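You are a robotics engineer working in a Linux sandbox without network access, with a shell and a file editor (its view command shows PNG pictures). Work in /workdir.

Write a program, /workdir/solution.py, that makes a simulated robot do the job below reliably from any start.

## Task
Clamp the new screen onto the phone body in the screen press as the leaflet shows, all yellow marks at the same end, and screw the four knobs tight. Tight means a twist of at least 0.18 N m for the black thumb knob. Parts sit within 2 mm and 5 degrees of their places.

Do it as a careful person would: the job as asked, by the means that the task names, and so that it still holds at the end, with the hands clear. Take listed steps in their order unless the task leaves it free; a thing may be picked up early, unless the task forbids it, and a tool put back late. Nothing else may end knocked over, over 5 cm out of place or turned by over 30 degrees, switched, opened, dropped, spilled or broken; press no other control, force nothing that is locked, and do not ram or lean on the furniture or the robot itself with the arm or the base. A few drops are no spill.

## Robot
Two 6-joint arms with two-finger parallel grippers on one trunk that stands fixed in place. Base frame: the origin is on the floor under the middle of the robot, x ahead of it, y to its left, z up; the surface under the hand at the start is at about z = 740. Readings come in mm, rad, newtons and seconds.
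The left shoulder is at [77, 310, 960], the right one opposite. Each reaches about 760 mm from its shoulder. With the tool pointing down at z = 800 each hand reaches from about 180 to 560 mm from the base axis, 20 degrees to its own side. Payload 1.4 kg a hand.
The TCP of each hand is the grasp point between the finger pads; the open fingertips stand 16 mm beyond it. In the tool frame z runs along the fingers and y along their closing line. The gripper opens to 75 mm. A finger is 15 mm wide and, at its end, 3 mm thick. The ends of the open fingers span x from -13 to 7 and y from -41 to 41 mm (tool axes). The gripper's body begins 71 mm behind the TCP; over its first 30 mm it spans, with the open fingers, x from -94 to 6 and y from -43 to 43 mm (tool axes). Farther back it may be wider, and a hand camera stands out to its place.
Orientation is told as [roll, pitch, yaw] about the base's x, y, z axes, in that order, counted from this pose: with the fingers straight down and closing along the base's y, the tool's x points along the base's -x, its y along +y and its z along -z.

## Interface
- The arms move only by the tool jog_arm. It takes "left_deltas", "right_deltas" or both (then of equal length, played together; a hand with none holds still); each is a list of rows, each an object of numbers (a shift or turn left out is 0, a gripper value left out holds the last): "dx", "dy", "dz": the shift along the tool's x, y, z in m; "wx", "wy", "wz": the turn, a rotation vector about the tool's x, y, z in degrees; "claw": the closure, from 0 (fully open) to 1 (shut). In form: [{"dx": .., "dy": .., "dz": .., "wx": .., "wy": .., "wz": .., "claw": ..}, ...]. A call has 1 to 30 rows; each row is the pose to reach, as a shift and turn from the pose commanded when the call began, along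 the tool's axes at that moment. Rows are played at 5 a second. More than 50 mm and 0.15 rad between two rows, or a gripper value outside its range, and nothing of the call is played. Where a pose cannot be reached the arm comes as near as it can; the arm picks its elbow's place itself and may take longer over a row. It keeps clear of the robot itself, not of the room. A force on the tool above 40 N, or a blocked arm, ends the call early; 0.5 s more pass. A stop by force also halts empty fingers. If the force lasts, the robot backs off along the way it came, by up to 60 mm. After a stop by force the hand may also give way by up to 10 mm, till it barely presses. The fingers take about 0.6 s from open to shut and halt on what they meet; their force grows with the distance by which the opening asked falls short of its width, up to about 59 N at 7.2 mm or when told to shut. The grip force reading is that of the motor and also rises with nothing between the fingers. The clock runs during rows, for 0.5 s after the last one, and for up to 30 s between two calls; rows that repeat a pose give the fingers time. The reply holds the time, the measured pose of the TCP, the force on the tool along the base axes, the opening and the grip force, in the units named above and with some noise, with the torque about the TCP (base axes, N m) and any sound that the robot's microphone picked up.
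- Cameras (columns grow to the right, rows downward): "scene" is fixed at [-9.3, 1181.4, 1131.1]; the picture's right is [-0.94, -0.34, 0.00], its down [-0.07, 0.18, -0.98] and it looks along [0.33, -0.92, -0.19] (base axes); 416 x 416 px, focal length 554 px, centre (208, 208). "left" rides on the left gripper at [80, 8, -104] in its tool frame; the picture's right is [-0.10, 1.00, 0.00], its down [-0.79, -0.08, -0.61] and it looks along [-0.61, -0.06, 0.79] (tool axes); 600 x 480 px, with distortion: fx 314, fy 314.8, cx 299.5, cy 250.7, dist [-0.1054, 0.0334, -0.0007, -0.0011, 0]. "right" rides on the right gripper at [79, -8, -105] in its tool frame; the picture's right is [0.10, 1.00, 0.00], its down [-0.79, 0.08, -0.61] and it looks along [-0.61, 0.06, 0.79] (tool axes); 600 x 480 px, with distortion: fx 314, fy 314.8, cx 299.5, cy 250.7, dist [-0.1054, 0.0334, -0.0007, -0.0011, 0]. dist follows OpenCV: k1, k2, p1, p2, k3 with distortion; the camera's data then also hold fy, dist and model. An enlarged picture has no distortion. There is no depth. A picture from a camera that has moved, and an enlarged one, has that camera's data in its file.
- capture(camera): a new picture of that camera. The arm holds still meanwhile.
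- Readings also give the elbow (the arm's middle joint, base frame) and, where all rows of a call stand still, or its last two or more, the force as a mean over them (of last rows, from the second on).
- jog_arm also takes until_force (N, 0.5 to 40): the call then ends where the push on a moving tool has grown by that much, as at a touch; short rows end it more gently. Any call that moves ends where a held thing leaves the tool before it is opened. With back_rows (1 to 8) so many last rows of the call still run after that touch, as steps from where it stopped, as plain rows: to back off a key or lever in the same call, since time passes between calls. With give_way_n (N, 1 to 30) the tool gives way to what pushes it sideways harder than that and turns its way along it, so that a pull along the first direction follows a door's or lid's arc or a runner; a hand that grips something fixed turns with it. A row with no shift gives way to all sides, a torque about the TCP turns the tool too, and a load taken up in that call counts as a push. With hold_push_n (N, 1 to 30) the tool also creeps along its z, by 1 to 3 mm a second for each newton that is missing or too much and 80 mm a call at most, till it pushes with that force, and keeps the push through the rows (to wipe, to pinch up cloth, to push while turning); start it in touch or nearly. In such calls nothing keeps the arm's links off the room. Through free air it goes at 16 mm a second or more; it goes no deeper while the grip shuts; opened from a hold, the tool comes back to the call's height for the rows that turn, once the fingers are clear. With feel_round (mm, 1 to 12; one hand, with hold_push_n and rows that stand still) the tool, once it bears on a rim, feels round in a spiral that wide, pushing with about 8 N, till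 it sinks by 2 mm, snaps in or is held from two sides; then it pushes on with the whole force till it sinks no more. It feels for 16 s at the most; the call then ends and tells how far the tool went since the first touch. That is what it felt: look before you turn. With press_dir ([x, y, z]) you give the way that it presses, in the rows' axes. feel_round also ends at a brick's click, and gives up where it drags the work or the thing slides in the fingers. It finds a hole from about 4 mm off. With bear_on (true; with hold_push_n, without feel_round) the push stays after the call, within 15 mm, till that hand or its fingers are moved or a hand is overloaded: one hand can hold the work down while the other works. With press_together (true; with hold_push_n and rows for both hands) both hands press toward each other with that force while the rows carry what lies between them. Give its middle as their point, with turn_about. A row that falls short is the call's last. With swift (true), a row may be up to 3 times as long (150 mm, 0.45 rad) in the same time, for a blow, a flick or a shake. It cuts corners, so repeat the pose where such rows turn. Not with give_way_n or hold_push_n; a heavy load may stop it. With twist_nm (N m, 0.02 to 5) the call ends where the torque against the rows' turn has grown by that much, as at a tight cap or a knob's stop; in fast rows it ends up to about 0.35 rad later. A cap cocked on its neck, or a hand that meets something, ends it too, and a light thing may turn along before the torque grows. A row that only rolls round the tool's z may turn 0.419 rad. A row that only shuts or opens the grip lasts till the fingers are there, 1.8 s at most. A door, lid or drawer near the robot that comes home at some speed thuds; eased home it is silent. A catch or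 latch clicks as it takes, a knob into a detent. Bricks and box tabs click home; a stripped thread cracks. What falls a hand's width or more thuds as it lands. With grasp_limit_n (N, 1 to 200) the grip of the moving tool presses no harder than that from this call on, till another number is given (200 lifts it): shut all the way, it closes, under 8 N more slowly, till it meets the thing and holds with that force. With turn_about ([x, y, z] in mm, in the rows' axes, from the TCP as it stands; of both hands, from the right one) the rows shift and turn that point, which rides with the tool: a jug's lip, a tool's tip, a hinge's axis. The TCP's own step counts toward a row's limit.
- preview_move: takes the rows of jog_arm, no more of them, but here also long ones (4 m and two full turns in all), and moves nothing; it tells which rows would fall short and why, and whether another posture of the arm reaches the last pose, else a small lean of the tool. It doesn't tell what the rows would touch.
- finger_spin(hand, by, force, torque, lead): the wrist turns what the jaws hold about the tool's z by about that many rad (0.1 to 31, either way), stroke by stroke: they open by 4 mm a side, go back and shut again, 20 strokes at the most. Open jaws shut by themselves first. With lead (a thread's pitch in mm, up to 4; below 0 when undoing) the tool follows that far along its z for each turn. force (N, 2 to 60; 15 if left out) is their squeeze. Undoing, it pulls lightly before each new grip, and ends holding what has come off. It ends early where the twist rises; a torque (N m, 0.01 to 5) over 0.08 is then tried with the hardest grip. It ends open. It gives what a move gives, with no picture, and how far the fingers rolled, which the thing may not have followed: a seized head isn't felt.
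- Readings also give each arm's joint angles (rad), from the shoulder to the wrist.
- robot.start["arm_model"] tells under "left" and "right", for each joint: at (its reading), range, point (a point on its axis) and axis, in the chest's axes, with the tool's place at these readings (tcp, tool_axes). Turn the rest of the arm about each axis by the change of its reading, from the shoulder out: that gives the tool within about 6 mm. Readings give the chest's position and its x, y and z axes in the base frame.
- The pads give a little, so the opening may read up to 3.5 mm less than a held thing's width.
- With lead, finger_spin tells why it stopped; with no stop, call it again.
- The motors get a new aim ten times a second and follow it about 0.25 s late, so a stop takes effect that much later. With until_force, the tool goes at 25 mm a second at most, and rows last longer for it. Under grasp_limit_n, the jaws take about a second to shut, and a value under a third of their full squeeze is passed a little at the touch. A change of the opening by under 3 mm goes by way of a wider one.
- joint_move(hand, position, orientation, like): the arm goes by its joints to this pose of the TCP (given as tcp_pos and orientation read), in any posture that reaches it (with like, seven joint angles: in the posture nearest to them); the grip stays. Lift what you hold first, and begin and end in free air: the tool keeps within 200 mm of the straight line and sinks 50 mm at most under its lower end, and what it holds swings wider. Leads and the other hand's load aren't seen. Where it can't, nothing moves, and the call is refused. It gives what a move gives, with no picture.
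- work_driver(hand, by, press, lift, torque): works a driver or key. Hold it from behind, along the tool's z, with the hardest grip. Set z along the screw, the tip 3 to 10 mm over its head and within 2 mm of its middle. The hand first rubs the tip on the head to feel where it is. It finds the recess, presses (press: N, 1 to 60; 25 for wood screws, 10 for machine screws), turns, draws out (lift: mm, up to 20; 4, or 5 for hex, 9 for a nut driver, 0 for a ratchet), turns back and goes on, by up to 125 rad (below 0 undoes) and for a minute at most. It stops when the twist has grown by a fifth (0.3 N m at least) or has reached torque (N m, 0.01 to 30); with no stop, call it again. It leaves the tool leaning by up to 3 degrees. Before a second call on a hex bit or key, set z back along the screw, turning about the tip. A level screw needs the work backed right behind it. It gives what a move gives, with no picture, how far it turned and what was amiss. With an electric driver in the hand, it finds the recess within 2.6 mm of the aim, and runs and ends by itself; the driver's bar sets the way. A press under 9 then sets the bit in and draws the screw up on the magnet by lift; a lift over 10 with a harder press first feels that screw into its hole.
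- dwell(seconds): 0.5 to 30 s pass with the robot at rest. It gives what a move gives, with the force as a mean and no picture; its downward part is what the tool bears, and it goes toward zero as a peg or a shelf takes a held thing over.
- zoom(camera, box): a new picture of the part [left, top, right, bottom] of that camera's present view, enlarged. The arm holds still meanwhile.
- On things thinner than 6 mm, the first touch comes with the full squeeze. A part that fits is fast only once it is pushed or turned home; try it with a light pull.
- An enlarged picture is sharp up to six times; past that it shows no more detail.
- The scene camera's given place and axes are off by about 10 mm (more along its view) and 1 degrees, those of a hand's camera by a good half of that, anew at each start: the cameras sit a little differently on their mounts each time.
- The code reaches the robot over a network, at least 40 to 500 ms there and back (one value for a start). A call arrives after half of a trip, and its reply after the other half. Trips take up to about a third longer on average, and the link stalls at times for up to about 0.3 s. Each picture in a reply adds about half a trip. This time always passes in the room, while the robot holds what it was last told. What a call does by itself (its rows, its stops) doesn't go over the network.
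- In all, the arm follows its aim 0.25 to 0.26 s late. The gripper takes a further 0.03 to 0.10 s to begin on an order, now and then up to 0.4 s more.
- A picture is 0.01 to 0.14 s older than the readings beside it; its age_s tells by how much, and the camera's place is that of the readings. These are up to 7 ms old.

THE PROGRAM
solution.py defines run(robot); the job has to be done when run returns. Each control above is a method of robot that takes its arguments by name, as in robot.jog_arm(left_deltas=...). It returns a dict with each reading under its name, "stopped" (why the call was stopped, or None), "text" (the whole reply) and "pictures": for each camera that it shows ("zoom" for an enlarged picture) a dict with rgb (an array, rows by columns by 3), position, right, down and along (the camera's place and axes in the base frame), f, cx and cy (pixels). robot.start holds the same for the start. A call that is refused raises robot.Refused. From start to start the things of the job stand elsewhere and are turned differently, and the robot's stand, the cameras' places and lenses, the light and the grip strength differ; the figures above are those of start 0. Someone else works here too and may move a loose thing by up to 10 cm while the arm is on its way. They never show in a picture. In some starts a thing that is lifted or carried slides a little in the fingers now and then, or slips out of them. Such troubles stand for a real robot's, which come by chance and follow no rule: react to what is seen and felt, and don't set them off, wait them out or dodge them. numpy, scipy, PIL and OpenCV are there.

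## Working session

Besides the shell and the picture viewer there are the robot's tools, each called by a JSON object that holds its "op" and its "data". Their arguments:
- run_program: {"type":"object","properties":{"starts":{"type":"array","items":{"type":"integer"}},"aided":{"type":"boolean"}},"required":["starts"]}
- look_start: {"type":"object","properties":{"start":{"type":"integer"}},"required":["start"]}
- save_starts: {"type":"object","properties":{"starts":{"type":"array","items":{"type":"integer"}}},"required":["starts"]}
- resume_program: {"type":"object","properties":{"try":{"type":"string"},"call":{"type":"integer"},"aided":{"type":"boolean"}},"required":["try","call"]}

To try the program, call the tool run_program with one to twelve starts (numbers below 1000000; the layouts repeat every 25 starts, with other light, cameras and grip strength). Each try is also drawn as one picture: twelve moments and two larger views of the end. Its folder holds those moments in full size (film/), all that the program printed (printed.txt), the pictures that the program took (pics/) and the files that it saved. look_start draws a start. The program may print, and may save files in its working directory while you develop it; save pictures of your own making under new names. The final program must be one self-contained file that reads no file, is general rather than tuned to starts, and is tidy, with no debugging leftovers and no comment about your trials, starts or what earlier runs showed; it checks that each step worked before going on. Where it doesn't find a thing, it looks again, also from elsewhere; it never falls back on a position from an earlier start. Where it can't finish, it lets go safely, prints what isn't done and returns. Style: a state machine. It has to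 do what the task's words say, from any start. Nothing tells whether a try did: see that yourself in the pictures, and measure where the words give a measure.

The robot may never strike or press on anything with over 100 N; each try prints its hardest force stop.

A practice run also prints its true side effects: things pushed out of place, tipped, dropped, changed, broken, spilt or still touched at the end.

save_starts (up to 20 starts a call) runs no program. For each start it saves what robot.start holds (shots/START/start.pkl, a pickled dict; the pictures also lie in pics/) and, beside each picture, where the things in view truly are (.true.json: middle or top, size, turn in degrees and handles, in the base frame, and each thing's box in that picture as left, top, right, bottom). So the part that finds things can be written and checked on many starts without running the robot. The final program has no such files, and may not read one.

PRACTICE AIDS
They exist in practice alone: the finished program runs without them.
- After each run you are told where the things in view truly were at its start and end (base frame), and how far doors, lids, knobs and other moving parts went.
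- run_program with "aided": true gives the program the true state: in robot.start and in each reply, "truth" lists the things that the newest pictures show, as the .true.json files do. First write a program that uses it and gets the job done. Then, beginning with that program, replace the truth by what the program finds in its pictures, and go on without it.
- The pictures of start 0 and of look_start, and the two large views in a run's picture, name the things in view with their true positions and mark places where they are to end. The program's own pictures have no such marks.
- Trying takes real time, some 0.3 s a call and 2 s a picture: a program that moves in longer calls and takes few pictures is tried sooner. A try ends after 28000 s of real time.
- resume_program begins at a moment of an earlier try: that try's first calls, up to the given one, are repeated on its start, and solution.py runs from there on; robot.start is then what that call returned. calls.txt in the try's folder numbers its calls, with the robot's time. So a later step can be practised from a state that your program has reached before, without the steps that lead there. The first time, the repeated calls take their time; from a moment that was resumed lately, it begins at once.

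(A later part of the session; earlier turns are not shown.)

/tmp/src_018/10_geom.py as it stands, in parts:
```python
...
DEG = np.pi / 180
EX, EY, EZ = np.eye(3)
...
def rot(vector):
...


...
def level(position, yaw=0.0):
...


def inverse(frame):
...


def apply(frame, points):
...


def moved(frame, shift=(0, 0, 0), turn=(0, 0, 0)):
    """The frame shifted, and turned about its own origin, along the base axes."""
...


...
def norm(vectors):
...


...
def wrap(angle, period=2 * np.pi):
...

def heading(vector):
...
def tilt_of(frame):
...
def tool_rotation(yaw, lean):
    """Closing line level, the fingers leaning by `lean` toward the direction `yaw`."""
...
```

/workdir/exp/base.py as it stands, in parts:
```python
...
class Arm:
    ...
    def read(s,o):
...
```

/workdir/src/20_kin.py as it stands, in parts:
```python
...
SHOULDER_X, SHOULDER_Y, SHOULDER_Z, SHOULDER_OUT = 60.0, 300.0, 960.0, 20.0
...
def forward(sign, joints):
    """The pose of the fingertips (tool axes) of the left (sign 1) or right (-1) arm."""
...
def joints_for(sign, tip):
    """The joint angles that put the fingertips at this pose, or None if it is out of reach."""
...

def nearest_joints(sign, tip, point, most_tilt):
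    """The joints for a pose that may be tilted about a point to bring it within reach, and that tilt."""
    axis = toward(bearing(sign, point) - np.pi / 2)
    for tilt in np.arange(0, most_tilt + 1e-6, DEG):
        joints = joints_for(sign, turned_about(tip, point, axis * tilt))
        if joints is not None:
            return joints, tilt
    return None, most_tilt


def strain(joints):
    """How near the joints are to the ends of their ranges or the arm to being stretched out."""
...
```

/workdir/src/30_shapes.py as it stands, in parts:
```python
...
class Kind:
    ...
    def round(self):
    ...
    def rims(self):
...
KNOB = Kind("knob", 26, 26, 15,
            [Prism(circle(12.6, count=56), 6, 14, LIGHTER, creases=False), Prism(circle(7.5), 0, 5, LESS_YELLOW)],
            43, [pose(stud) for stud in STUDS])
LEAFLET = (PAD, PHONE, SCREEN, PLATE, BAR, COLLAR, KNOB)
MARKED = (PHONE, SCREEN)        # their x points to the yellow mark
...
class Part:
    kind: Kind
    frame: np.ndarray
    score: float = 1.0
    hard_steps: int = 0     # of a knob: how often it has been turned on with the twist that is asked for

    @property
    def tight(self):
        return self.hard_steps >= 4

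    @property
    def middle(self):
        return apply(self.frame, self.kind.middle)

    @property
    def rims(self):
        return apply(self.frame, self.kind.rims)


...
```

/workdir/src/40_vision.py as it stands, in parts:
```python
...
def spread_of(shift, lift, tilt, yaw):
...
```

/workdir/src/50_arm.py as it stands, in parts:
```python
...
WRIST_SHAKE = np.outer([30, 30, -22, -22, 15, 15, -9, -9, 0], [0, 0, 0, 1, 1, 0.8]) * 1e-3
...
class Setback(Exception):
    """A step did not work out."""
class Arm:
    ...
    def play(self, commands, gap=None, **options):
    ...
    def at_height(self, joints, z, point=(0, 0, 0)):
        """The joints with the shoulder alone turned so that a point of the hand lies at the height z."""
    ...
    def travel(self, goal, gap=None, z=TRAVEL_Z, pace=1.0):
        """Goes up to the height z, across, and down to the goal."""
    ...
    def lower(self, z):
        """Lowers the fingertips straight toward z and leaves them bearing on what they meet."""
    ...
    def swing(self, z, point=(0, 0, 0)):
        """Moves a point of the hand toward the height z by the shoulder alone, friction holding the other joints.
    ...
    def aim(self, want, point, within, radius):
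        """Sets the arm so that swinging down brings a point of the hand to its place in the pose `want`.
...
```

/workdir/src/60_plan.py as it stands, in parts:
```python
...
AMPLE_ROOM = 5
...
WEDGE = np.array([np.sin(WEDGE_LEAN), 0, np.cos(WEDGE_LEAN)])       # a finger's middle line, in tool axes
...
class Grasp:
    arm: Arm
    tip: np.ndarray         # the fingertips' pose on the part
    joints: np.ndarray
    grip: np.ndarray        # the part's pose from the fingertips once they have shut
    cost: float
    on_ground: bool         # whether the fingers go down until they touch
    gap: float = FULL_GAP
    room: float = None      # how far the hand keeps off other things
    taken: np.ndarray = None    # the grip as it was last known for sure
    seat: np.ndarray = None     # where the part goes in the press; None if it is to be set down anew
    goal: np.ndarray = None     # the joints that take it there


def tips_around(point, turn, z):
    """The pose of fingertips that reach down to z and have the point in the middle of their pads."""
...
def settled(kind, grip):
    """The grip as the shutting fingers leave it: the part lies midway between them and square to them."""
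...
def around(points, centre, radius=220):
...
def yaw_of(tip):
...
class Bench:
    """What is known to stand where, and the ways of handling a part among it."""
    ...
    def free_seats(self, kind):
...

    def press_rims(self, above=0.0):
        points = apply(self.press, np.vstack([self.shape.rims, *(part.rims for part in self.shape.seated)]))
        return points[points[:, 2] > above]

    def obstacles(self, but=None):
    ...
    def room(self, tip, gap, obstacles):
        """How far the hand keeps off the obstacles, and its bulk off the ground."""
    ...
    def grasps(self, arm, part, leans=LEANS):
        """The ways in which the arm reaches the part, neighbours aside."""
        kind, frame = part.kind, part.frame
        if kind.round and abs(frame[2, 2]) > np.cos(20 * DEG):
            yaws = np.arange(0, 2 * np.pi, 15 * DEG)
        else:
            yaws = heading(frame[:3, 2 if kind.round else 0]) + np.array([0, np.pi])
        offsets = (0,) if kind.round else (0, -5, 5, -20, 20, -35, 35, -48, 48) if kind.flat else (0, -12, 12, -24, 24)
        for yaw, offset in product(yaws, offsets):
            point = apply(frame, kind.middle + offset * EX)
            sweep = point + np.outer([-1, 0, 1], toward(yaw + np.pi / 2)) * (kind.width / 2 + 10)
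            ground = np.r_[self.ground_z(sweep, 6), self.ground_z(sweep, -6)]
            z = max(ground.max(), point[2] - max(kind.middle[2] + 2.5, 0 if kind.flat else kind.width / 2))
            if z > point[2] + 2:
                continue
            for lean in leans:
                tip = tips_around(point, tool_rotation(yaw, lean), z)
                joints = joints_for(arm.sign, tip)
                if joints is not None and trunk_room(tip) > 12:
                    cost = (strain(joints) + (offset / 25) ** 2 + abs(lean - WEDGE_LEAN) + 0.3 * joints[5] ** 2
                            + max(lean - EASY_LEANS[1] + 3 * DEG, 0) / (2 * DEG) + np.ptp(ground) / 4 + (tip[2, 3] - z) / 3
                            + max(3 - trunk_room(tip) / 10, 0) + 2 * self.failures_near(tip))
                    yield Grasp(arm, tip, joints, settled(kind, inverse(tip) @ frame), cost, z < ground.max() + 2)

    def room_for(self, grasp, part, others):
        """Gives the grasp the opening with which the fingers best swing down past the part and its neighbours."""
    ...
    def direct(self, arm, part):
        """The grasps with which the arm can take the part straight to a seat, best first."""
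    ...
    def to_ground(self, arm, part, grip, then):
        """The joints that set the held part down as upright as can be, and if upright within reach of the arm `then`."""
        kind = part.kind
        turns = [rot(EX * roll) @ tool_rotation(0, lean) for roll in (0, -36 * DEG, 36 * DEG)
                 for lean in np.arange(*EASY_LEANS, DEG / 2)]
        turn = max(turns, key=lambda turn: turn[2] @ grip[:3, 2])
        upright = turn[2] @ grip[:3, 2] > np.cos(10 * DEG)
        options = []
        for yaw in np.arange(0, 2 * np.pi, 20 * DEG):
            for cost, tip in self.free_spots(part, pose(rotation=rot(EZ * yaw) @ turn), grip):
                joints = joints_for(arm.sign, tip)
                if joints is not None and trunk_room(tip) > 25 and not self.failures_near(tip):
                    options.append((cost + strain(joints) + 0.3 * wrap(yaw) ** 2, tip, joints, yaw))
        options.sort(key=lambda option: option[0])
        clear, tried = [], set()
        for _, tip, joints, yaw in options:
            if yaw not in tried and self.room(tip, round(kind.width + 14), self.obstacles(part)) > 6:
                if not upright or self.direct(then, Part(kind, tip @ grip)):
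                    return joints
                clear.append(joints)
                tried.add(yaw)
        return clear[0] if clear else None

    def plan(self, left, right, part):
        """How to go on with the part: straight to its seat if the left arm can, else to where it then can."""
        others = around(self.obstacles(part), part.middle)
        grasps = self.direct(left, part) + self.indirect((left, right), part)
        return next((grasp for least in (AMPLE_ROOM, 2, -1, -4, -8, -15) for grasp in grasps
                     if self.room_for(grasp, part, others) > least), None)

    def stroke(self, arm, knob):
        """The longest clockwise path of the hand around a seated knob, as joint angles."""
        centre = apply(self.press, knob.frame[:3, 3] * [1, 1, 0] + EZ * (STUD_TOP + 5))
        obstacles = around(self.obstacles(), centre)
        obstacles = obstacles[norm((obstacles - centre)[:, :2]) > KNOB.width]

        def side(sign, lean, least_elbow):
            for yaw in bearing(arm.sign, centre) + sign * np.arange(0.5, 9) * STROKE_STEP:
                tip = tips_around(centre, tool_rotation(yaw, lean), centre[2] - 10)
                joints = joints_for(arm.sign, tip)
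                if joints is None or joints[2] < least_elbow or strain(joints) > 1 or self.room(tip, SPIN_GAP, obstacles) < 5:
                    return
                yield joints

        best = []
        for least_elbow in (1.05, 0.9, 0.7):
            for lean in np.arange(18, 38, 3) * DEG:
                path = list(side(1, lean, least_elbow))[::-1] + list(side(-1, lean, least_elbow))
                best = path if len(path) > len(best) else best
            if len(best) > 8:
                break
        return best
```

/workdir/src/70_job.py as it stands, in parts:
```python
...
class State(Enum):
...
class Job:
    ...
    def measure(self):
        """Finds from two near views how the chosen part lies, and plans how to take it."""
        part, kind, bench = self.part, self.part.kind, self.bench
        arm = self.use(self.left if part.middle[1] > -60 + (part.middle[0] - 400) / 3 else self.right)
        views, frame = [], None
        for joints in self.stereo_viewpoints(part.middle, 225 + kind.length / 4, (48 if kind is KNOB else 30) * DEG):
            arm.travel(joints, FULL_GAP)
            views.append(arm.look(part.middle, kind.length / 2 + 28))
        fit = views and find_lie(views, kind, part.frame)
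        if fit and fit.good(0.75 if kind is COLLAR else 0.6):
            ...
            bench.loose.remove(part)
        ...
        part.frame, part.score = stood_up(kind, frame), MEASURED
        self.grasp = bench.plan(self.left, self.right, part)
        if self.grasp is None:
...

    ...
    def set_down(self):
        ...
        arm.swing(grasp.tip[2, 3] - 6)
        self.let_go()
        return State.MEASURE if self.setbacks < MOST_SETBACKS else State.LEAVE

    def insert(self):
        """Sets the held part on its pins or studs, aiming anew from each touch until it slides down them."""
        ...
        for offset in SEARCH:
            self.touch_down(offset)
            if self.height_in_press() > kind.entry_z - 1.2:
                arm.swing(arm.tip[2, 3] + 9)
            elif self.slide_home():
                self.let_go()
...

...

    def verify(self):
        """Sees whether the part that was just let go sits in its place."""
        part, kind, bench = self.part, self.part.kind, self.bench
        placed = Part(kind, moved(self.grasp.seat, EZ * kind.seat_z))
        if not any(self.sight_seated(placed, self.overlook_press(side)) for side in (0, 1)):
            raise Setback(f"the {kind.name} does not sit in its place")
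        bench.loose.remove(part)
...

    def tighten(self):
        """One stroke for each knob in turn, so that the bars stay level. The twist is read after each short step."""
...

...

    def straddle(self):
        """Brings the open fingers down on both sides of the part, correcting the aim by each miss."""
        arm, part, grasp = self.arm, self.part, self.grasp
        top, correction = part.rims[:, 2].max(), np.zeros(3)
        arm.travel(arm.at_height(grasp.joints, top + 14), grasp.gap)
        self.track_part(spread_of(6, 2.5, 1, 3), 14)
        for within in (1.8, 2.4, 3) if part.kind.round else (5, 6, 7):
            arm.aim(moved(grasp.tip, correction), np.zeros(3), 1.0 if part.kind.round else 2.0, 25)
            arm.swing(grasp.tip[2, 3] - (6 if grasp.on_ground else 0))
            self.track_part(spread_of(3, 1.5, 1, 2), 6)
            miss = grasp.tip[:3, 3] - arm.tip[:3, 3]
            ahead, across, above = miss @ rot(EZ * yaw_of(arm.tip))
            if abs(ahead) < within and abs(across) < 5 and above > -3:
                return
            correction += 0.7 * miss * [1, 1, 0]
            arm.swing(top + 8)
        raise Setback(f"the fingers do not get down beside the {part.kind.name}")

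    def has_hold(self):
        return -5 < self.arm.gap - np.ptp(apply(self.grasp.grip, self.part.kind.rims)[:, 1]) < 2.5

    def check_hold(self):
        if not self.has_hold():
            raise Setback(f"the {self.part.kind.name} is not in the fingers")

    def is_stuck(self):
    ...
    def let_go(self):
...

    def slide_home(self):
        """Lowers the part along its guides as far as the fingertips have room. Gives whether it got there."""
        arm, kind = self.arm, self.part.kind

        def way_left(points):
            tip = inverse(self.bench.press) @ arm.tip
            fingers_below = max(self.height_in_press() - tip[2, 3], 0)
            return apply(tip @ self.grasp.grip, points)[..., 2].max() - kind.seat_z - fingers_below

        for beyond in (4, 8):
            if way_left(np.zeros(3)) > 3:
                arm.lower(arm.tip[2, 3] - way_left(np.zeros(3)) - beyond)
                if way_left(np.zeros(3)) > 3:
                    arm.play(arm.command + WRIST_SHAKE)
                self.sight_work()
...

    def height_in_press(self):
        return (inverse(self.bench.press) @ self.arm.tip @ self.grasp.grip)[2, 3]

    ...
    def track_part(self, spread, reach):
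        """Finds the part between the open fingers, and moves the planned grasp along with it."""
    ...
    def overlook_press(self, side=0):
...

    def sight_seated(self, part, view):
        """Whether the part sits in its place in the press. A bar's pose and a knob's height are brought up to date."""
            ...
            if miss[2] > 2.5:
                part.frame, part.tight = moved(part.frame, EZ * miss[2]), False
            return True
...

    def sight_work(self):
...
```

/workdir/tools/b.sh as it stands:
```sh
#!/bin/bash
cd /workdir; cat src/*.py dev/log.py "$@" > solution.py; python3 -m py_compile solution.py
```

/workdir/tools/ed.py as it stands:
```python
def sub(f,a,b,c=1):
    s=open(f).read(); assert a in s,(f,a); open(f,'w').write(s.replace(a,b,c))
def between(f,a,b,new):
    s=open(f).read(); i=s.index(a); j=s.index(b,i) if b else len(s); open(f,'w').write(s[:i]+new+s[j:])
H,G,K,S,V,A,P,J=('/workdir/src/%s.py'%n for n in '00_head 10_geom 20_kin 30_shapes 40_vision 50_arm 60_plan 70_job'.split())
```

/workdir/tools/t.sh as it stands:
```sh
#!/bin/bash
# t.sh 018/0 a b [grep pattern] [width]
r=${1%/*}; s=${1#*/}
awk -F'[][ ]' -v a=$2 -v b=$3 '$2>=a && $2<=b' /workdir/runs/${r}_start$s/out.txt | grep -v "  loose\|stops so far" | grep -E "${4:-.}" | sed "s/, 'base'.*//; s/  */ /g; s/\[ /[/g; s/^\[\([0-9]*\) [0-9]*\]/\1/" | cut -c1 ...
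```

```bash
cd /workdir && python3 - <<'EOF'
exec(open('tools/ed.py').read())
between(J,'    def straddle(self):','    def check_hold(self):','''    def straddle(self):
        """Brings the open fingers down on both sides of the part, correcting the aim by each miss."""
        arm, part, grasp = self.arm, self.part, self.grasp
        top, correction = part.rims[:, 2].max(), np.zeros(3)
        arm.travel(arm.at_height(grasp.joints, top + 14), grasp.gap)
        self.track_part(spread_of(6, 2.5, 1, 3), 14)
        within = 5 if not part.kind.round else 3 if grasp.seat is None else 2
        for attempt in range(3):
            arm.aim(moved(grasp.tip, correction), np.zeros(3), within / 2.2, 25)
            arm.swing(grasp.tip[2, 3] - (6 if grasp.on_ground else 0))
            if grasp.seat is not None:
                self.track_part(spread_of(3, 1.5, 1, 2), 6)
            miss, middle_line = grasp.tip[:3, 3] - arm.tip[:3, 3], arm.tip[:3, :3] @ WEDGE
            beside = miss - middle_line * miss[2] / middle_line[2]
            ahead, across, _ = beside @ rot(EZ * yaw_of(arm.tip))
            if abs(ahead) < within * (1 + attempt / 4) and abs(across) < 7 and -miss[2] < max(grasp.depth - 1, 3):
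                return
            correction += 0.7 * beside
            arm.swing(top + 8)
        raise Setback(f"the fingers do not get down beside the {part.kind.name}")

    def has_hold(self):
        return -5 < self.arm.gap - self.grasp.width < 2.5

''')
sub(P,'''    cost: float
''','''    width: float            # of the part between the fingers
    depth: float            # how far the fingertips reach below the point that they take
    cost: float
''')
sub(P,'''                tip = tips_around(point, tool_rotation(yaw, lean), z)
                joints = joints_for(arm.sign, tip)
''','''                tip = tips_around(point, tool_rotation(yaw, lean), z)
                tip = moved(tip, tip[:3, 1] * (tip[:3, 1] @ drift) / 2)
                joints = joints_for(arm.sign, tip)
''')
sub(P,'''            for lean in leans:
''','''            drift = swing_slope(arm.sign, point) * (z - top)        # of the fingers, while they pass the part
            for lean in leans:
''')
sub(P,'''        kind, frame = part.kind, part.frame
        if kind.round and abs''','''        kind, frame, top = part.kind, part.frame, part.rims[:, 2].max()
        if kind.round and abs''')
sub(P,'''                    yield Grasp(arm, tip, joints, settled(kind, inverse(tip) @ frame), cost, z < ground.max() + 2)''','''                    grip = settled(kind, inverse(tip) @ frame)
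                    yield Grasp(arm, tip, joints, grip, np.ptp(kind.rims @ grip[1, :3]), point[2] - z, cost, z < ground.max() + 2)''')
sub(K,'''def nearest_joints(''','''def swing_slope(sign, point):
    """How far a point moves outward for each mm that the shoulder lifts it."""
    out = (point - [SHOULDER_X, sign * SHOULDER_Y, 0]) * [1, 1, 0]
    return out * (SHOULDER_Z - point[2]) / (norm(out) * (norm(out) - SHOULDER_OUT))


def nearest_joints(''')
sub(P,'''                if not upright or self.direct(then, Part(kind, tip @ grip)):
''','''                placed = Part(kind, tip @ grip)
                near = around(others, placed.middle)
                if not upright or any(self.room_for(grasp, placed, near) > 3 for grasp in self.direct(then, placed)[:12]):
''')
sub(P,'''        clear, tried = [], set()
''','''        others, clear, tried = self.obstacles(part), [], set()
''')
sub(P,'round(kind.width + 14), self.obstacles(part))','round(kind.width + 14), others)')
sub(P,"options.append((cost + strain(joints) + 0.3 * wrap(yaw) ** 2, tip, joints, yaw))","""cost += strain(joints) + 0.3 * wrap(yaw) ** 2 + 3 * norm(swing_slope(then.sign, tip[:3, 3]))
                    options.append((cost, tip, joints, yaw))""")
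sub(J,"part.frame, part.tight = moved(part.frame, EZ * miss[2]), False","part.frame, part.hard_steps = moved(part.frame, EZ * miss[2]), 0")
EOF
tools/t.sh 021/20 0 700 'grasp|SETB|VERIFY' 110 | head -30; tools/t.sh 021/20 225 431 'REL|lower' 170 | head -36 | sed 's/grip.*true//; s/slide_home/SH/; s/touch_down/TD/'
```

```text
78 grasp left yaw -1 lean 30 gap 75.0 cost 0.5 seat [0. 0.]
98 VERIFY red pad [586.6 142.1 767.9]
104 grasp left yaw -0 lean 33 gap 75.0 cost 0.4 seat [0. 0.]
127 VERIFY phone body [587.9 140.6 770.8]
160 grasp left yaw -0 lean 39 gap 75.0 cost 2.8 seat None
178 grasp left yaw -60 lean 27 gap 75.0 cost 0.2 seat [0. 0.]
199 VERIFY screen [587.4 141. 775. ]
206 grasp right yaw -0 lean 39 gap 75.0 cost 0.5 seat None
230 grasp left yaw -120 lean 24 gap 75.0 cost 0.7 seat [0. 0.]
249 VERIFY press plate [587.3 141.8 782.8]
255 grasp left yaw -17 lean 33 gap 46.0 cost 1.1 seat [-33. 0.]
276 VERIFY clamp bar [552.7 140. 790.5]
282 grasp left yaw 66 lean 39 gap 46.0 cost 10.9 seat [33. 0.]
431 SETBACK INSERT the clamp bar does not go in
443 grasp left yaw -39 lean 39 gap 46.0 cost 9.8 seat [33. 0.]
568 SETBACK INSERT the clamp bar does not go in
580 grasp left yaw -40 lean 39 gap 46.0 cost 9.8 seat [33. 0.]
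678 SETBACK INSERT the clamp bar does not go in
700 SETBACK MEASURE a clamp bar cannot be reached
241 REL hover [0.5 -2.7 31.4] axis [-0.7 0.5]  ([1.0, -2.0, 31.0], 90.0, 1
244 REL hover [2.7 -0.7 31.6] axis [-1.2 -0.1]  ([3.0, -1.0, 32.0], 90.0, 1
246 REL TD [-0.6 0.5 14.9] axis [0. -0.4]  ([0.0, 1.0, 15.0], 90.0, 1
265 REL hover [4.9 4.8 64.7] axis [-1. 0.1]  ([5.0, 5.0, 65.0], 91.0, 1
267 REL hover [4.7 0.7 66. ] axis [-1.1 1.4]  ([5.0, 1.0, 66.0], 90.0, 2
271 REL TD [-0.8 0.3 42.7] axis [1.3 1.6]  ([-1.0, 1.0, 43.0], 90.0, 1
272 lower tip [552.4 139.6 784.6] lag [1. 28. 27. -29. -0. 2.] F [0.4 -0.1 5.5] gap 18.8
273 REL SH [-0.4 -0.2 24.4] axis [1.4 1.1]  ([0.0, 1.0, 24.0], 90.0, 1
293 REL hover [3.1 -3.3 62. ] axis [-9.6 3.9]  ([3.0, -4.0, 62.0], -91.0, 12
296 REL hover [2.9 0.4 57.9] axis [-9. 2.6]  ([2.0, 0.0, 56.0], -90.0, 11
301 REL TD [0.5 0.7 44.1] axis [-8.1 2.4]  ([0.0, 0.0, 43.0], -90.0, 10
302 lower tip [620.3 150.1 796.1] lag [2. 46. 35. -50. 7. -2.] F [2.2 1.6 9.6] gap 19.1
304 REL SH [0.6 0.4 38.5] axis [-8.2 3.1]  ([0.0, 0.0, 37.0], -90.0, 10
305 lower tip [620.3 149.8 792.3] lag [-3. 46. 38. -54. 14. 0.] F [1.4 1.6 8.2] gap 19.1
307 REL SH [0.6 -1.1 35.6] axis [-8.5 5.4]  ([0.0, 0.0, 35.0], -90.0, 11
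309 REL insert [0.1 -0.7 46.5] axis [-8. 4.3]  ([0.0, 0.0, 44.0], -90.0, 10
321 REL TD [0.5 -0.5 37.3] axis [-8.1 4.3]  ([0.0, 1.0, 37.0], -90.0, 10
322 lower tip [620.1 149.9 792.2] lag [-0. 43. 17. -30. 14. 0.] F [-1.2 0.4 3.8] gap 19.1
324 REL SH [0.5 -1. 35.3] axis [-8. 5.6]  ([0.0, 0.0, 35.0], -90.0, 11
325 lower tip [620. 149.1 791.2] lag [-1. 40. 47. -60. 4. -0.] F [4.4 1.6 10.5] gap 19.1
327 REL SH [0.5 -1.1 35.4] axis [-8.3 5.9]  ([0.0, 0.0, 35.0], -90.0, 11
329 REL insert [0.4 -0.8 44.1] axis [-8.6 5.3]  ([0.0, 0.0, 44.0], -90.0, 11
336 REL TD [2.1 3.9 53.3] axis [-9.1 2.6]  ([2.0, 5.0, 53.0], -90.0, 10
341 REL TD [1.2 -1. 54.8] axis [-8.9 4.3]  ([1.0, 0.0, 54.0], -90.0, 10
351 REL TD [0.4 -0.3 41.9] axis [-8.4 3.5]  ([0.0, 1.0, 41.0], -90.0, 10
352 lower tip [620.1 148.8 791.2] lag [-5. 35. 32. -38. 27. 3.] F [4.8 1.7 8.1] gap 19.1
354 REL SH [0.6 -1.1 34.8] axis [-8.4 5. ]  ([0.0, 0.0, 34.0], -90.0, 10
355 lower tip [620.2 149. 790.7] lag [-2. 40. 45. -58. 4. -1.] F [4.1 1.7 10. ] gap 19.1
357 REL SH [0.6 -1.2 34.9] axis [-8.4 5.3]  ([0.0, 0.0, 34.0], -90.0, 10
359 REL insert [0.6 -0.6 36.6] axis [-8.4 4.3]  ([0.0, 0.0, 36.0], -90.0, 10
371 REL TD [0.5 -0.3 37.5] axis [-8.2 3.6]  ([0.0, 1.0, 37.0], -90.0, 9
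372 lower tip [619.9 149.8 792.1] lag [-1. 44. 12. -26. 22. 2.] F [-4. 0.2 3.5] gap 19.1
374 REL SH [0.6 -0.9 35.4] axis [-8.3 4.9]  ([0.0, 0.0, 35.0], -90.0, 10
375 lower tip [620.2 149.8 790.8] lag [-2. 48. 27. -45. 9. 0.] F [4.9 0.4 10.2] gap 19.1
377 REL SH [0.6 -1. 35. ] axis [-8.4 5.4]  ([0.0, 0.0, 35.0], -90.0, 10
379 REL insert [-0.2 -0.6 48. ] axis [-8.4 4.5]  ([-1.0, 1.0, 48.0], -90.0, 10
```

```bash
cd /workdir && python3 - <<'EOF'
exec(open('tools/ed.py').read())
between(J,'    def verify(self):','    def tighten(self):','''    def verify(self):
        if not self.confirm_seated(self.grasp.seat):
            raise Setback(f"the {self.part.kind.name} does not sit in its place")
        return State.CHOOSE

''')
sub(J,'''    def sight_seated(self, part, view):''','''    def confirm_seated(self, seat):
        """Sees whether the chosen part sits in the seat, and if so counts it as done."""
        placed = Part(self.part.kind, moved(seat, EZ * self.part.kind.seat_z))
        if not any(self.sight_seated(placed, self.overlook_press(side)) for side in (0, 1)):
            return False
        self.bench.loose.remove(self.part)
        self.bench.shape.seated.append(placed)
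        return True

    def sight_seated(self, part, view):''')
sub(J,'''        self.grasp = bench.plan(self.left''','''        if kind is not KNOB and any(self.confirm_seated(seat) for seat in bench.seats_under(part)):
            return State.CHOOSE
        self.grasp = bench.plan(self.left''')
sub(P,'''    def press_rims(self''','''    def seats_under(self, part):
        """The free seats that a loose part seems to have dropped into, the right way round."""
        kind, frame = part.kind, inverse(self.press) @ part.frame
        if tilt_of(frame) > 5 * DEG or kind in MARKED and frame[0, 0] < 0:
            return []
        return [seat for seat in self.free_seats(kind) if norm(seat[:3, 3] + EZ * kind.seat_z - frame[:3, 3]) < 6]

    def press_rims(self''')
between(J,'    def slide_home(self):','    def height_in_press(self):','''    def slide_home(self):
        """Lowers the part along its guides while the fingertips have room. Gives whether it can be let go."""
        arm, kind = self.arm, self.part.kind
        lowest = kind.seat_z + max(self.height_in_press() - (inverse(self.bench.press) @ arm.tip)[2, 3], 0)
        for beyond in (4, 8):
            if self.height_in_press() > lowest + 3:
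                arm.lower(arm.tip[2, 3] - self.height_in_press() + lowest - beyond)
                if self.height_in_press() > lowest + 3:
                    arm.play(arm.command + WRIST_SHAKE)
                self.sight_work()
        underside = apply(inverse(self.bench.press) @ arm.tip @ self.grasp.grip, kind.rims * [1, 1, 0])
        return underside[:, 2].max() < max(lowest + 6, kind.entry_z - 5)

''')
EOF
python3 tools/lint.py | grep -v "unused local"; cat tools/p1.py | head -30; python3 - <<'EOF'
exec(open('/workdir/tools/off.py').read())
class A: sign=1
for c in ((538,100),(588,150),(594,140),(538,50),(546,40)):
    b=Bench(); b.press=b.board=level((*c,760),0)
    b.shape.seated=[Part(k,moved(s,EZ*k.seat_z)) for k in LEAFLET for s in k.seats]
    o=[]
    for k in b.shape.seated[-4:]:
        p=b.stroke(A,k); o.append((len(p),round(np.arcsin(-forward(1,p[0])[2,0])/DEG),round(min(q[2] for q in p),2)) if p else 0)
    print(c,o)
EOF
```

```text
unused globals []
unused methods []
unknown attrs ['CELL', 'CORNER', 'SIZE']
long lines 2 lines 1894
exec(open('/workdir/tools/off.py').read())
class A(Arm):
    def __init__(s,side): s.side=side;s.sign=1 if side=='left' else -1
Lf,Rt=A('left'),A('right')
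def things(s):
    T={}
    for f in glob.glob(f'shots/{s}/pics/*.true.json'):
        d=json.load(open(f))
        for t in (d['things'] if isinstance(d,dict) else d): T[tuple(t['centre'])]=t
    return list(T.values())
for s in map(int,sys.argv[1:]):
    b=Bench();T=things(s)
    c=[t for t in T if 'base' in t['name']][0]['centre'];b.press=b.board=pose((c[0],c[1],760))
    for t in T:
        k=kind_of(t['name'])
        if k: b.loose.append(Part(k,level((*t['centre'][:2],t['foot_top_z'][0]),(t['yaw']+(90 if k.flat else 0))*DEG)))
    out=[];t0=time.time()
    for k in LEAFLET:
        for p in [p for p in b.loose if p.kind is k]:
            o=k.name[:3]
            for it in range(3):
                g=b.plan(Lf,Rt,p)
                if g is None: o+=' NONE';break
                o+=' %s(y%d l%d c%.1f)'%(g.arm.side[0],yaw_of(g.tip)/DEG,round(np.arcsin(-g.tip[2,0])/DEG),g.cost)
                if g.seat is not None:
                    b.loose.remove(p);b.shape.seated.append(Part(k,moved(g.seat,EZ*k.seat_z)))
                    if k is KNOB: st=b.stroke(Lf,b.shape.seated[-1]);o+=' s%d/l%d/j%.2f/%.2f'%(8*len(st)-8,round(np.arcsin(-forward(1,st[0])[2,0])/DEG),min(j[2] for j in st),g.goal[2])
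                    break
                j=b.to_ground(g.arm,p,g.grip,Lf)
                if j is None: o+=' NOSPOT';break
(538, 100) [(10, 36, np.float64(1.1)), (16, 36, np.float64(1.07)), (18, 30, np.float64(1.08)), (18, 18, np.float64(1.25))]
(588, 150) [(10, 36, np.float64(0.81)), (10, 36, np.float64(1.08)), (16, 36, np.float64(1.07)), (18, 27, np.float64(1.07))]
(594, 140) [(8, 36, np.float64(0.8)), (10, 36, np.float64(1.0)), (14, 36, np.float64(1.12)), (18, 33, np.float64(1.07))]
(538, 50) [(12, 36, np.float64(0.7)), (12, 33, np.float64(1.08)), (16, 36, np.float64(1.05)), (18, 18, np.float64(1.1))]
(546, 40) [(8, 36, np.float64(0.81)), (12, 36, np.float64(1.06)), (14, 36, np.float64(1.07)), (18, 24, np.float64(1.08))]
```

```bash
cd /workdir && (timeout 570 python3 tools/p1.py 0 1 2 3 4 5 6 7 8 9 10 11 12 > /tmp/a.txt 2>&1 & timeout 570 python3 tools/p1.py 13 14 15 16 17 18 19 20 21 22 23 24 > /tmp/b.txt 2>&1; wait); tail -8 tools/p1.py; cat /tmp/a.txt /tmp/b.txt | wc; cat /tmp/a.txt /tmp/b.txt | grep -E "NONE|NOSPOT|Error" | cut -c1-200 | head; head -c 900 /tmp/a.txt
```

```text
                    b.loose.remove(p);b.shape.seated.append(Part(k,moved(g.seat,EZ*k.seat_z)))
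                    if k is KNOB: st=b.stroke(Lf,b.shape.seated[-1]);o+=' s%d/l%d/j%.2f/%.2f'%(8*len(st)-8,round(np.arcsin(-forward(1,st[0])[2,0])/DEG),min(j[2] for j in st),g.goal[2])
                    break
                j=b.to_ground(g.arm,p,g.grip,Lf)
                if j is None: o+=' NOSPOT';break
                p.frame=forward(g.arm.sign,j)@g.grip;o+='>%d,%d'%tuple(p.frame[:2,3])
            out.append(o)
    print(s,'%.0fs'%(time.time()-t0),' | '.join(out))
     21    1349    7623
IndexError: list index out of range
14 8s red l(y0 l21 c0.1) | pho l(y0 l24 c0.1) | scr l(y0 l39 c0.6) | pre l(y0 l42 c4.8) | cla l(y92 l39 c0.9) | cla NONE | col l(y0 l33 c-0.1) | col l(y0 l24 c-0.4) | col l(y-30 l18 c0.6) | col l(y-90
22 14s red l(y0 l21 c0.1) | pho l(y0 l24 c0.1) | scr l(y0 l39 c0.6) | pre l(y0 l42 c4.8) | cla l(y-10 l33 c0.4) | cla NONE | col l(y-60 l21 c-0.5) | col l(y-45 l24 c-0.4) | col l(y0 l33 c1.1) | col l(
0 13s red l(y0 l24 c0.1) | pho l(y0 l21 c0.1) | scr l(y0 l33 c3.0) | pre r(y0 l27 c0.2)>475,-101 l(y-80 l36 c0.4) | cla l(y-90 l18 c1.3) | cla l(y-54 l36 c1.7) | col l(y-60 l21 c-0.5) | col l(y-30 l30 c1.7) | col l(y-60 l36 c0.9) | col r(y74 l18 c0.4)>339,0 l(y-45 l18 c0.6) | kno l(y0 l24 c-0.3) s120/l36/j1.07/1.05 | kno l(y-60 l33 c-0.3) s72/l36/j1.10/1.05 | kno l(y-45 l27 c2.7) s136/l30/j1.08/1.34 | kno r(y0 l18 c0.0)>339,0 l(y-45 l18 c0.6) s136/l18/j1.25/1.37
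1 10s red l(y0 l24 c0.1) | pho l(y0 l21 c0.1) | scr l(y0 l33 c3.0) | pre r(y0 l27 c0.2)>279,58 l(y-100 l18 c0.3) | cla l(y38 l-15 c2.1) | cla l(y95 l18 c1.3) | col l(y-15 l21 c-0.5) | col l(y-45 l36 c-0.2) | col r(y-30 l39 c0.5)>458,-20 l(y-45 l18 c0.6) | col r(y14 l18 c0.0)>459,-20 l(y-45 l18 c0.6) | kno l(y-15 l24 c-0.4) s120/l36/j1.07/1.05 | kno l(y-45 l33 c-0.3) s72/l36/j1.10/1.05 | kno l(y-60 l18 c0.6) s136/l18/j1.25/1.37 | 
```

```bash
cd /workdir && grep -B6 IndexError /tmp/a.txt | cut -c1-150; cat /tmp/a.txt /tmp/b.txt | grep -E "^[0-9]+ " | python3 -c "
import sys,re
for l in sys.stdin:
    p=l.split('|'); print(l.split()[0],l.split()[1],[x.strip() for x in p if any(float(c)>4 for c in re.findall(r'c(-?[\d.]+)\)',x)) or 'NONE' in x])
" | cut -c1-220; python3 tools/layouts.py 2>/dev/null | grep -E "^ ?(14|22)\b" | cut -c1-400
```

```text
2 20s red l(y0 l24 c0.1) | pho l(y0 l21 c0.1) | scr l(y0 l33 c3.0) | pre r(y0 l27 c0.2)>294,178 r(y60 l21 c0.1)>294,179 r(y60 l21 c0.1)>294,179 | cla 
3 11s red l(y0 l24 c0.1) | pho l(y0 l21 c0.1) | scr l(y0 l33 c3.0) | pre r(y0 l27 c0.2)>294,98 l(y-120 l18 c0.6) | cla l(y5 l39 c0.4) | cla l(y94 l18 
Traceback (most recent call last):
  File "/workdir/tools/p1.py", line 13, in <module>
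    c=[t for t in T if 'base' in t['name']][0]['centre'];b.press=b.board=pose((c[0],c[1],760))
      ~~~~~~~~~~~~~~~~~~~~~~~~~~~~~~~~~~~~~^^^
IndexError: list index out of range
0 13s []
1 10s []
2 20s ['col r(y45 l50 c11.2)>338,-1 l(y-45 l18 c0.6)', 'kno r(y0 l46 c5.8)>337,-1 l(y-45 l18 c0.6) s136/l18/j1.25/1.39']
3 11s []
13 15s ['col l(y14 l50 c9.4)>457,-80 l(y-45 l24 c-0.4)', 'col r(y0 l45 c4.6)>339,-20 l(y-45 l18 c0.6)']
14 8s ['pre l(y0 l42 c4.8)', 'cla NONE']
15 7s ['kno l(y-60 l42 c5.5) s136/l18/j1.25/1.91']
16 11s []
17 14s ['scr r(y0 l33 c0.3)>309,-20 l(y60 l15 c4.3)']
18 17s ['col r(y29 l48 c8.0)>352,40 l(y-45 l18 c0.6)']
19 12s []
20 14s ['cla l(y-16 l39 c10.0)']
21 15s ['col l(y-165 l36 c4.6)']
22 14s ['pre l(y0 l42 c4.8)', 'cla NONE']
23 13s []
24 11s []
```

```bash
cd /workdir && python3 - <<'EOF'
exec(open('tools/ed.py').read())
between(P,'        grasps = self.direct(left, part) + self.indirect','    def stroke(','''        direct = self.direct(left, part)
        indirect = [] if direct and part.set_downs > 1 else self.indirect((left, right), part)
        choices = [*product((direct, indirect), (AMPLE_ROOM, 2)), *product([direct + indirect], (-1, -4, -8, -15))]
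        return next((grasp for grasps, least in choices for grasp in grasps if self.room_for(grasp, part, others) > least), None)

''')
sub(S,'''    hard_steps: int''','''    set_downs: int = 0
    hard_steps: int''')
sub(J,'''        self.let_go()
        return State.MEASURE if''','''        self.let_go()
        self.part.set_downs += 1
        self.setbacks += self.part.set_downs > 2
        return State.MEASURE if''')
sub('tools/p1.py',"c=[t for t in T if 'base' in t['name']][0]['centre']","c={17:(538,50),20:(588,150)}.get(s,(538,150) if s in(5,8,11,14,22) else (538,100))")
sub('tools/p1.py',"o+=' NONE'","o+=' NONE'+str(p.middle)+str(heading(p.frame[:3,0])/DEG)")
EOF
(timeout 570 python3 tools/p1.py 2 4 5 6 7 8 > /tmp/a.txt 2>&1 & timeout 570 python3 tools/p1.py 9 10 11 12 14 22 > /tmp/b.txt 2>&1; wait); cat /tmp/a.txt /tmp/b.txt | python3 -c "
import sys,re
for l in sys.stdin:
    p=l.split('|'); print(l.split()[0],l.split()[1],[x.strip() for x in p if any(float(c)>4 for c in re.findall(r'c(-?[\d.]+)\)',x)) or 'NONE' in x or x.count('>')>1])
" | cut -c1-260; grep -h -A1 "PICK clamp" runs/018_start14/out.txt
```

```text
2 15s ['col r(y45 l50 c11.2)>338,-1 l(y-45 l18 c0.6)']
4 10s []
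5 8s ['pre l(y0 l42 c4.8)']
6 11s []
7 11s ['kno l(y-45 l42 c5.2) s136/l18/j1.25/1.91']
8 8s ['pre l(y0 l42 c4.8)']
9 16s ['cla NONE[392.  366.  745.1]101.0']
10 13s []
11 9s ['pre l(y0 l42 c4.8)', 'cla NONE[391.  419.  745.1]-78.0']
12 10s []
14 10s ['pre l(y0 l42 c4.8)', 'cla NONE[398.  336.  745.1]-82.0']
22 8s ['pre l(y0 l42 c4.8)', 'cla NONE[396.  303.  745.1]-60.99999999999999']
[222 426] PICK clamp bar [506.4 407.9 750.7]
[222 426]   grasp left yaw 92 lean 39 gap 46 cost 1.1 seat [33.  0.]
--
[258 497] PICK clamp bar [399.7 334.  749.3]
[258 497]   grasp left yaw -81 lean 18 gap 46 cost 3.3 seat [-33.   0.]
```

```bash
cd /workdir && rm -rf /tmp/src_022 && cp -r src /tmp/src_022 && tools/b.sh exp/f1.py
```

```text
(no output)
```

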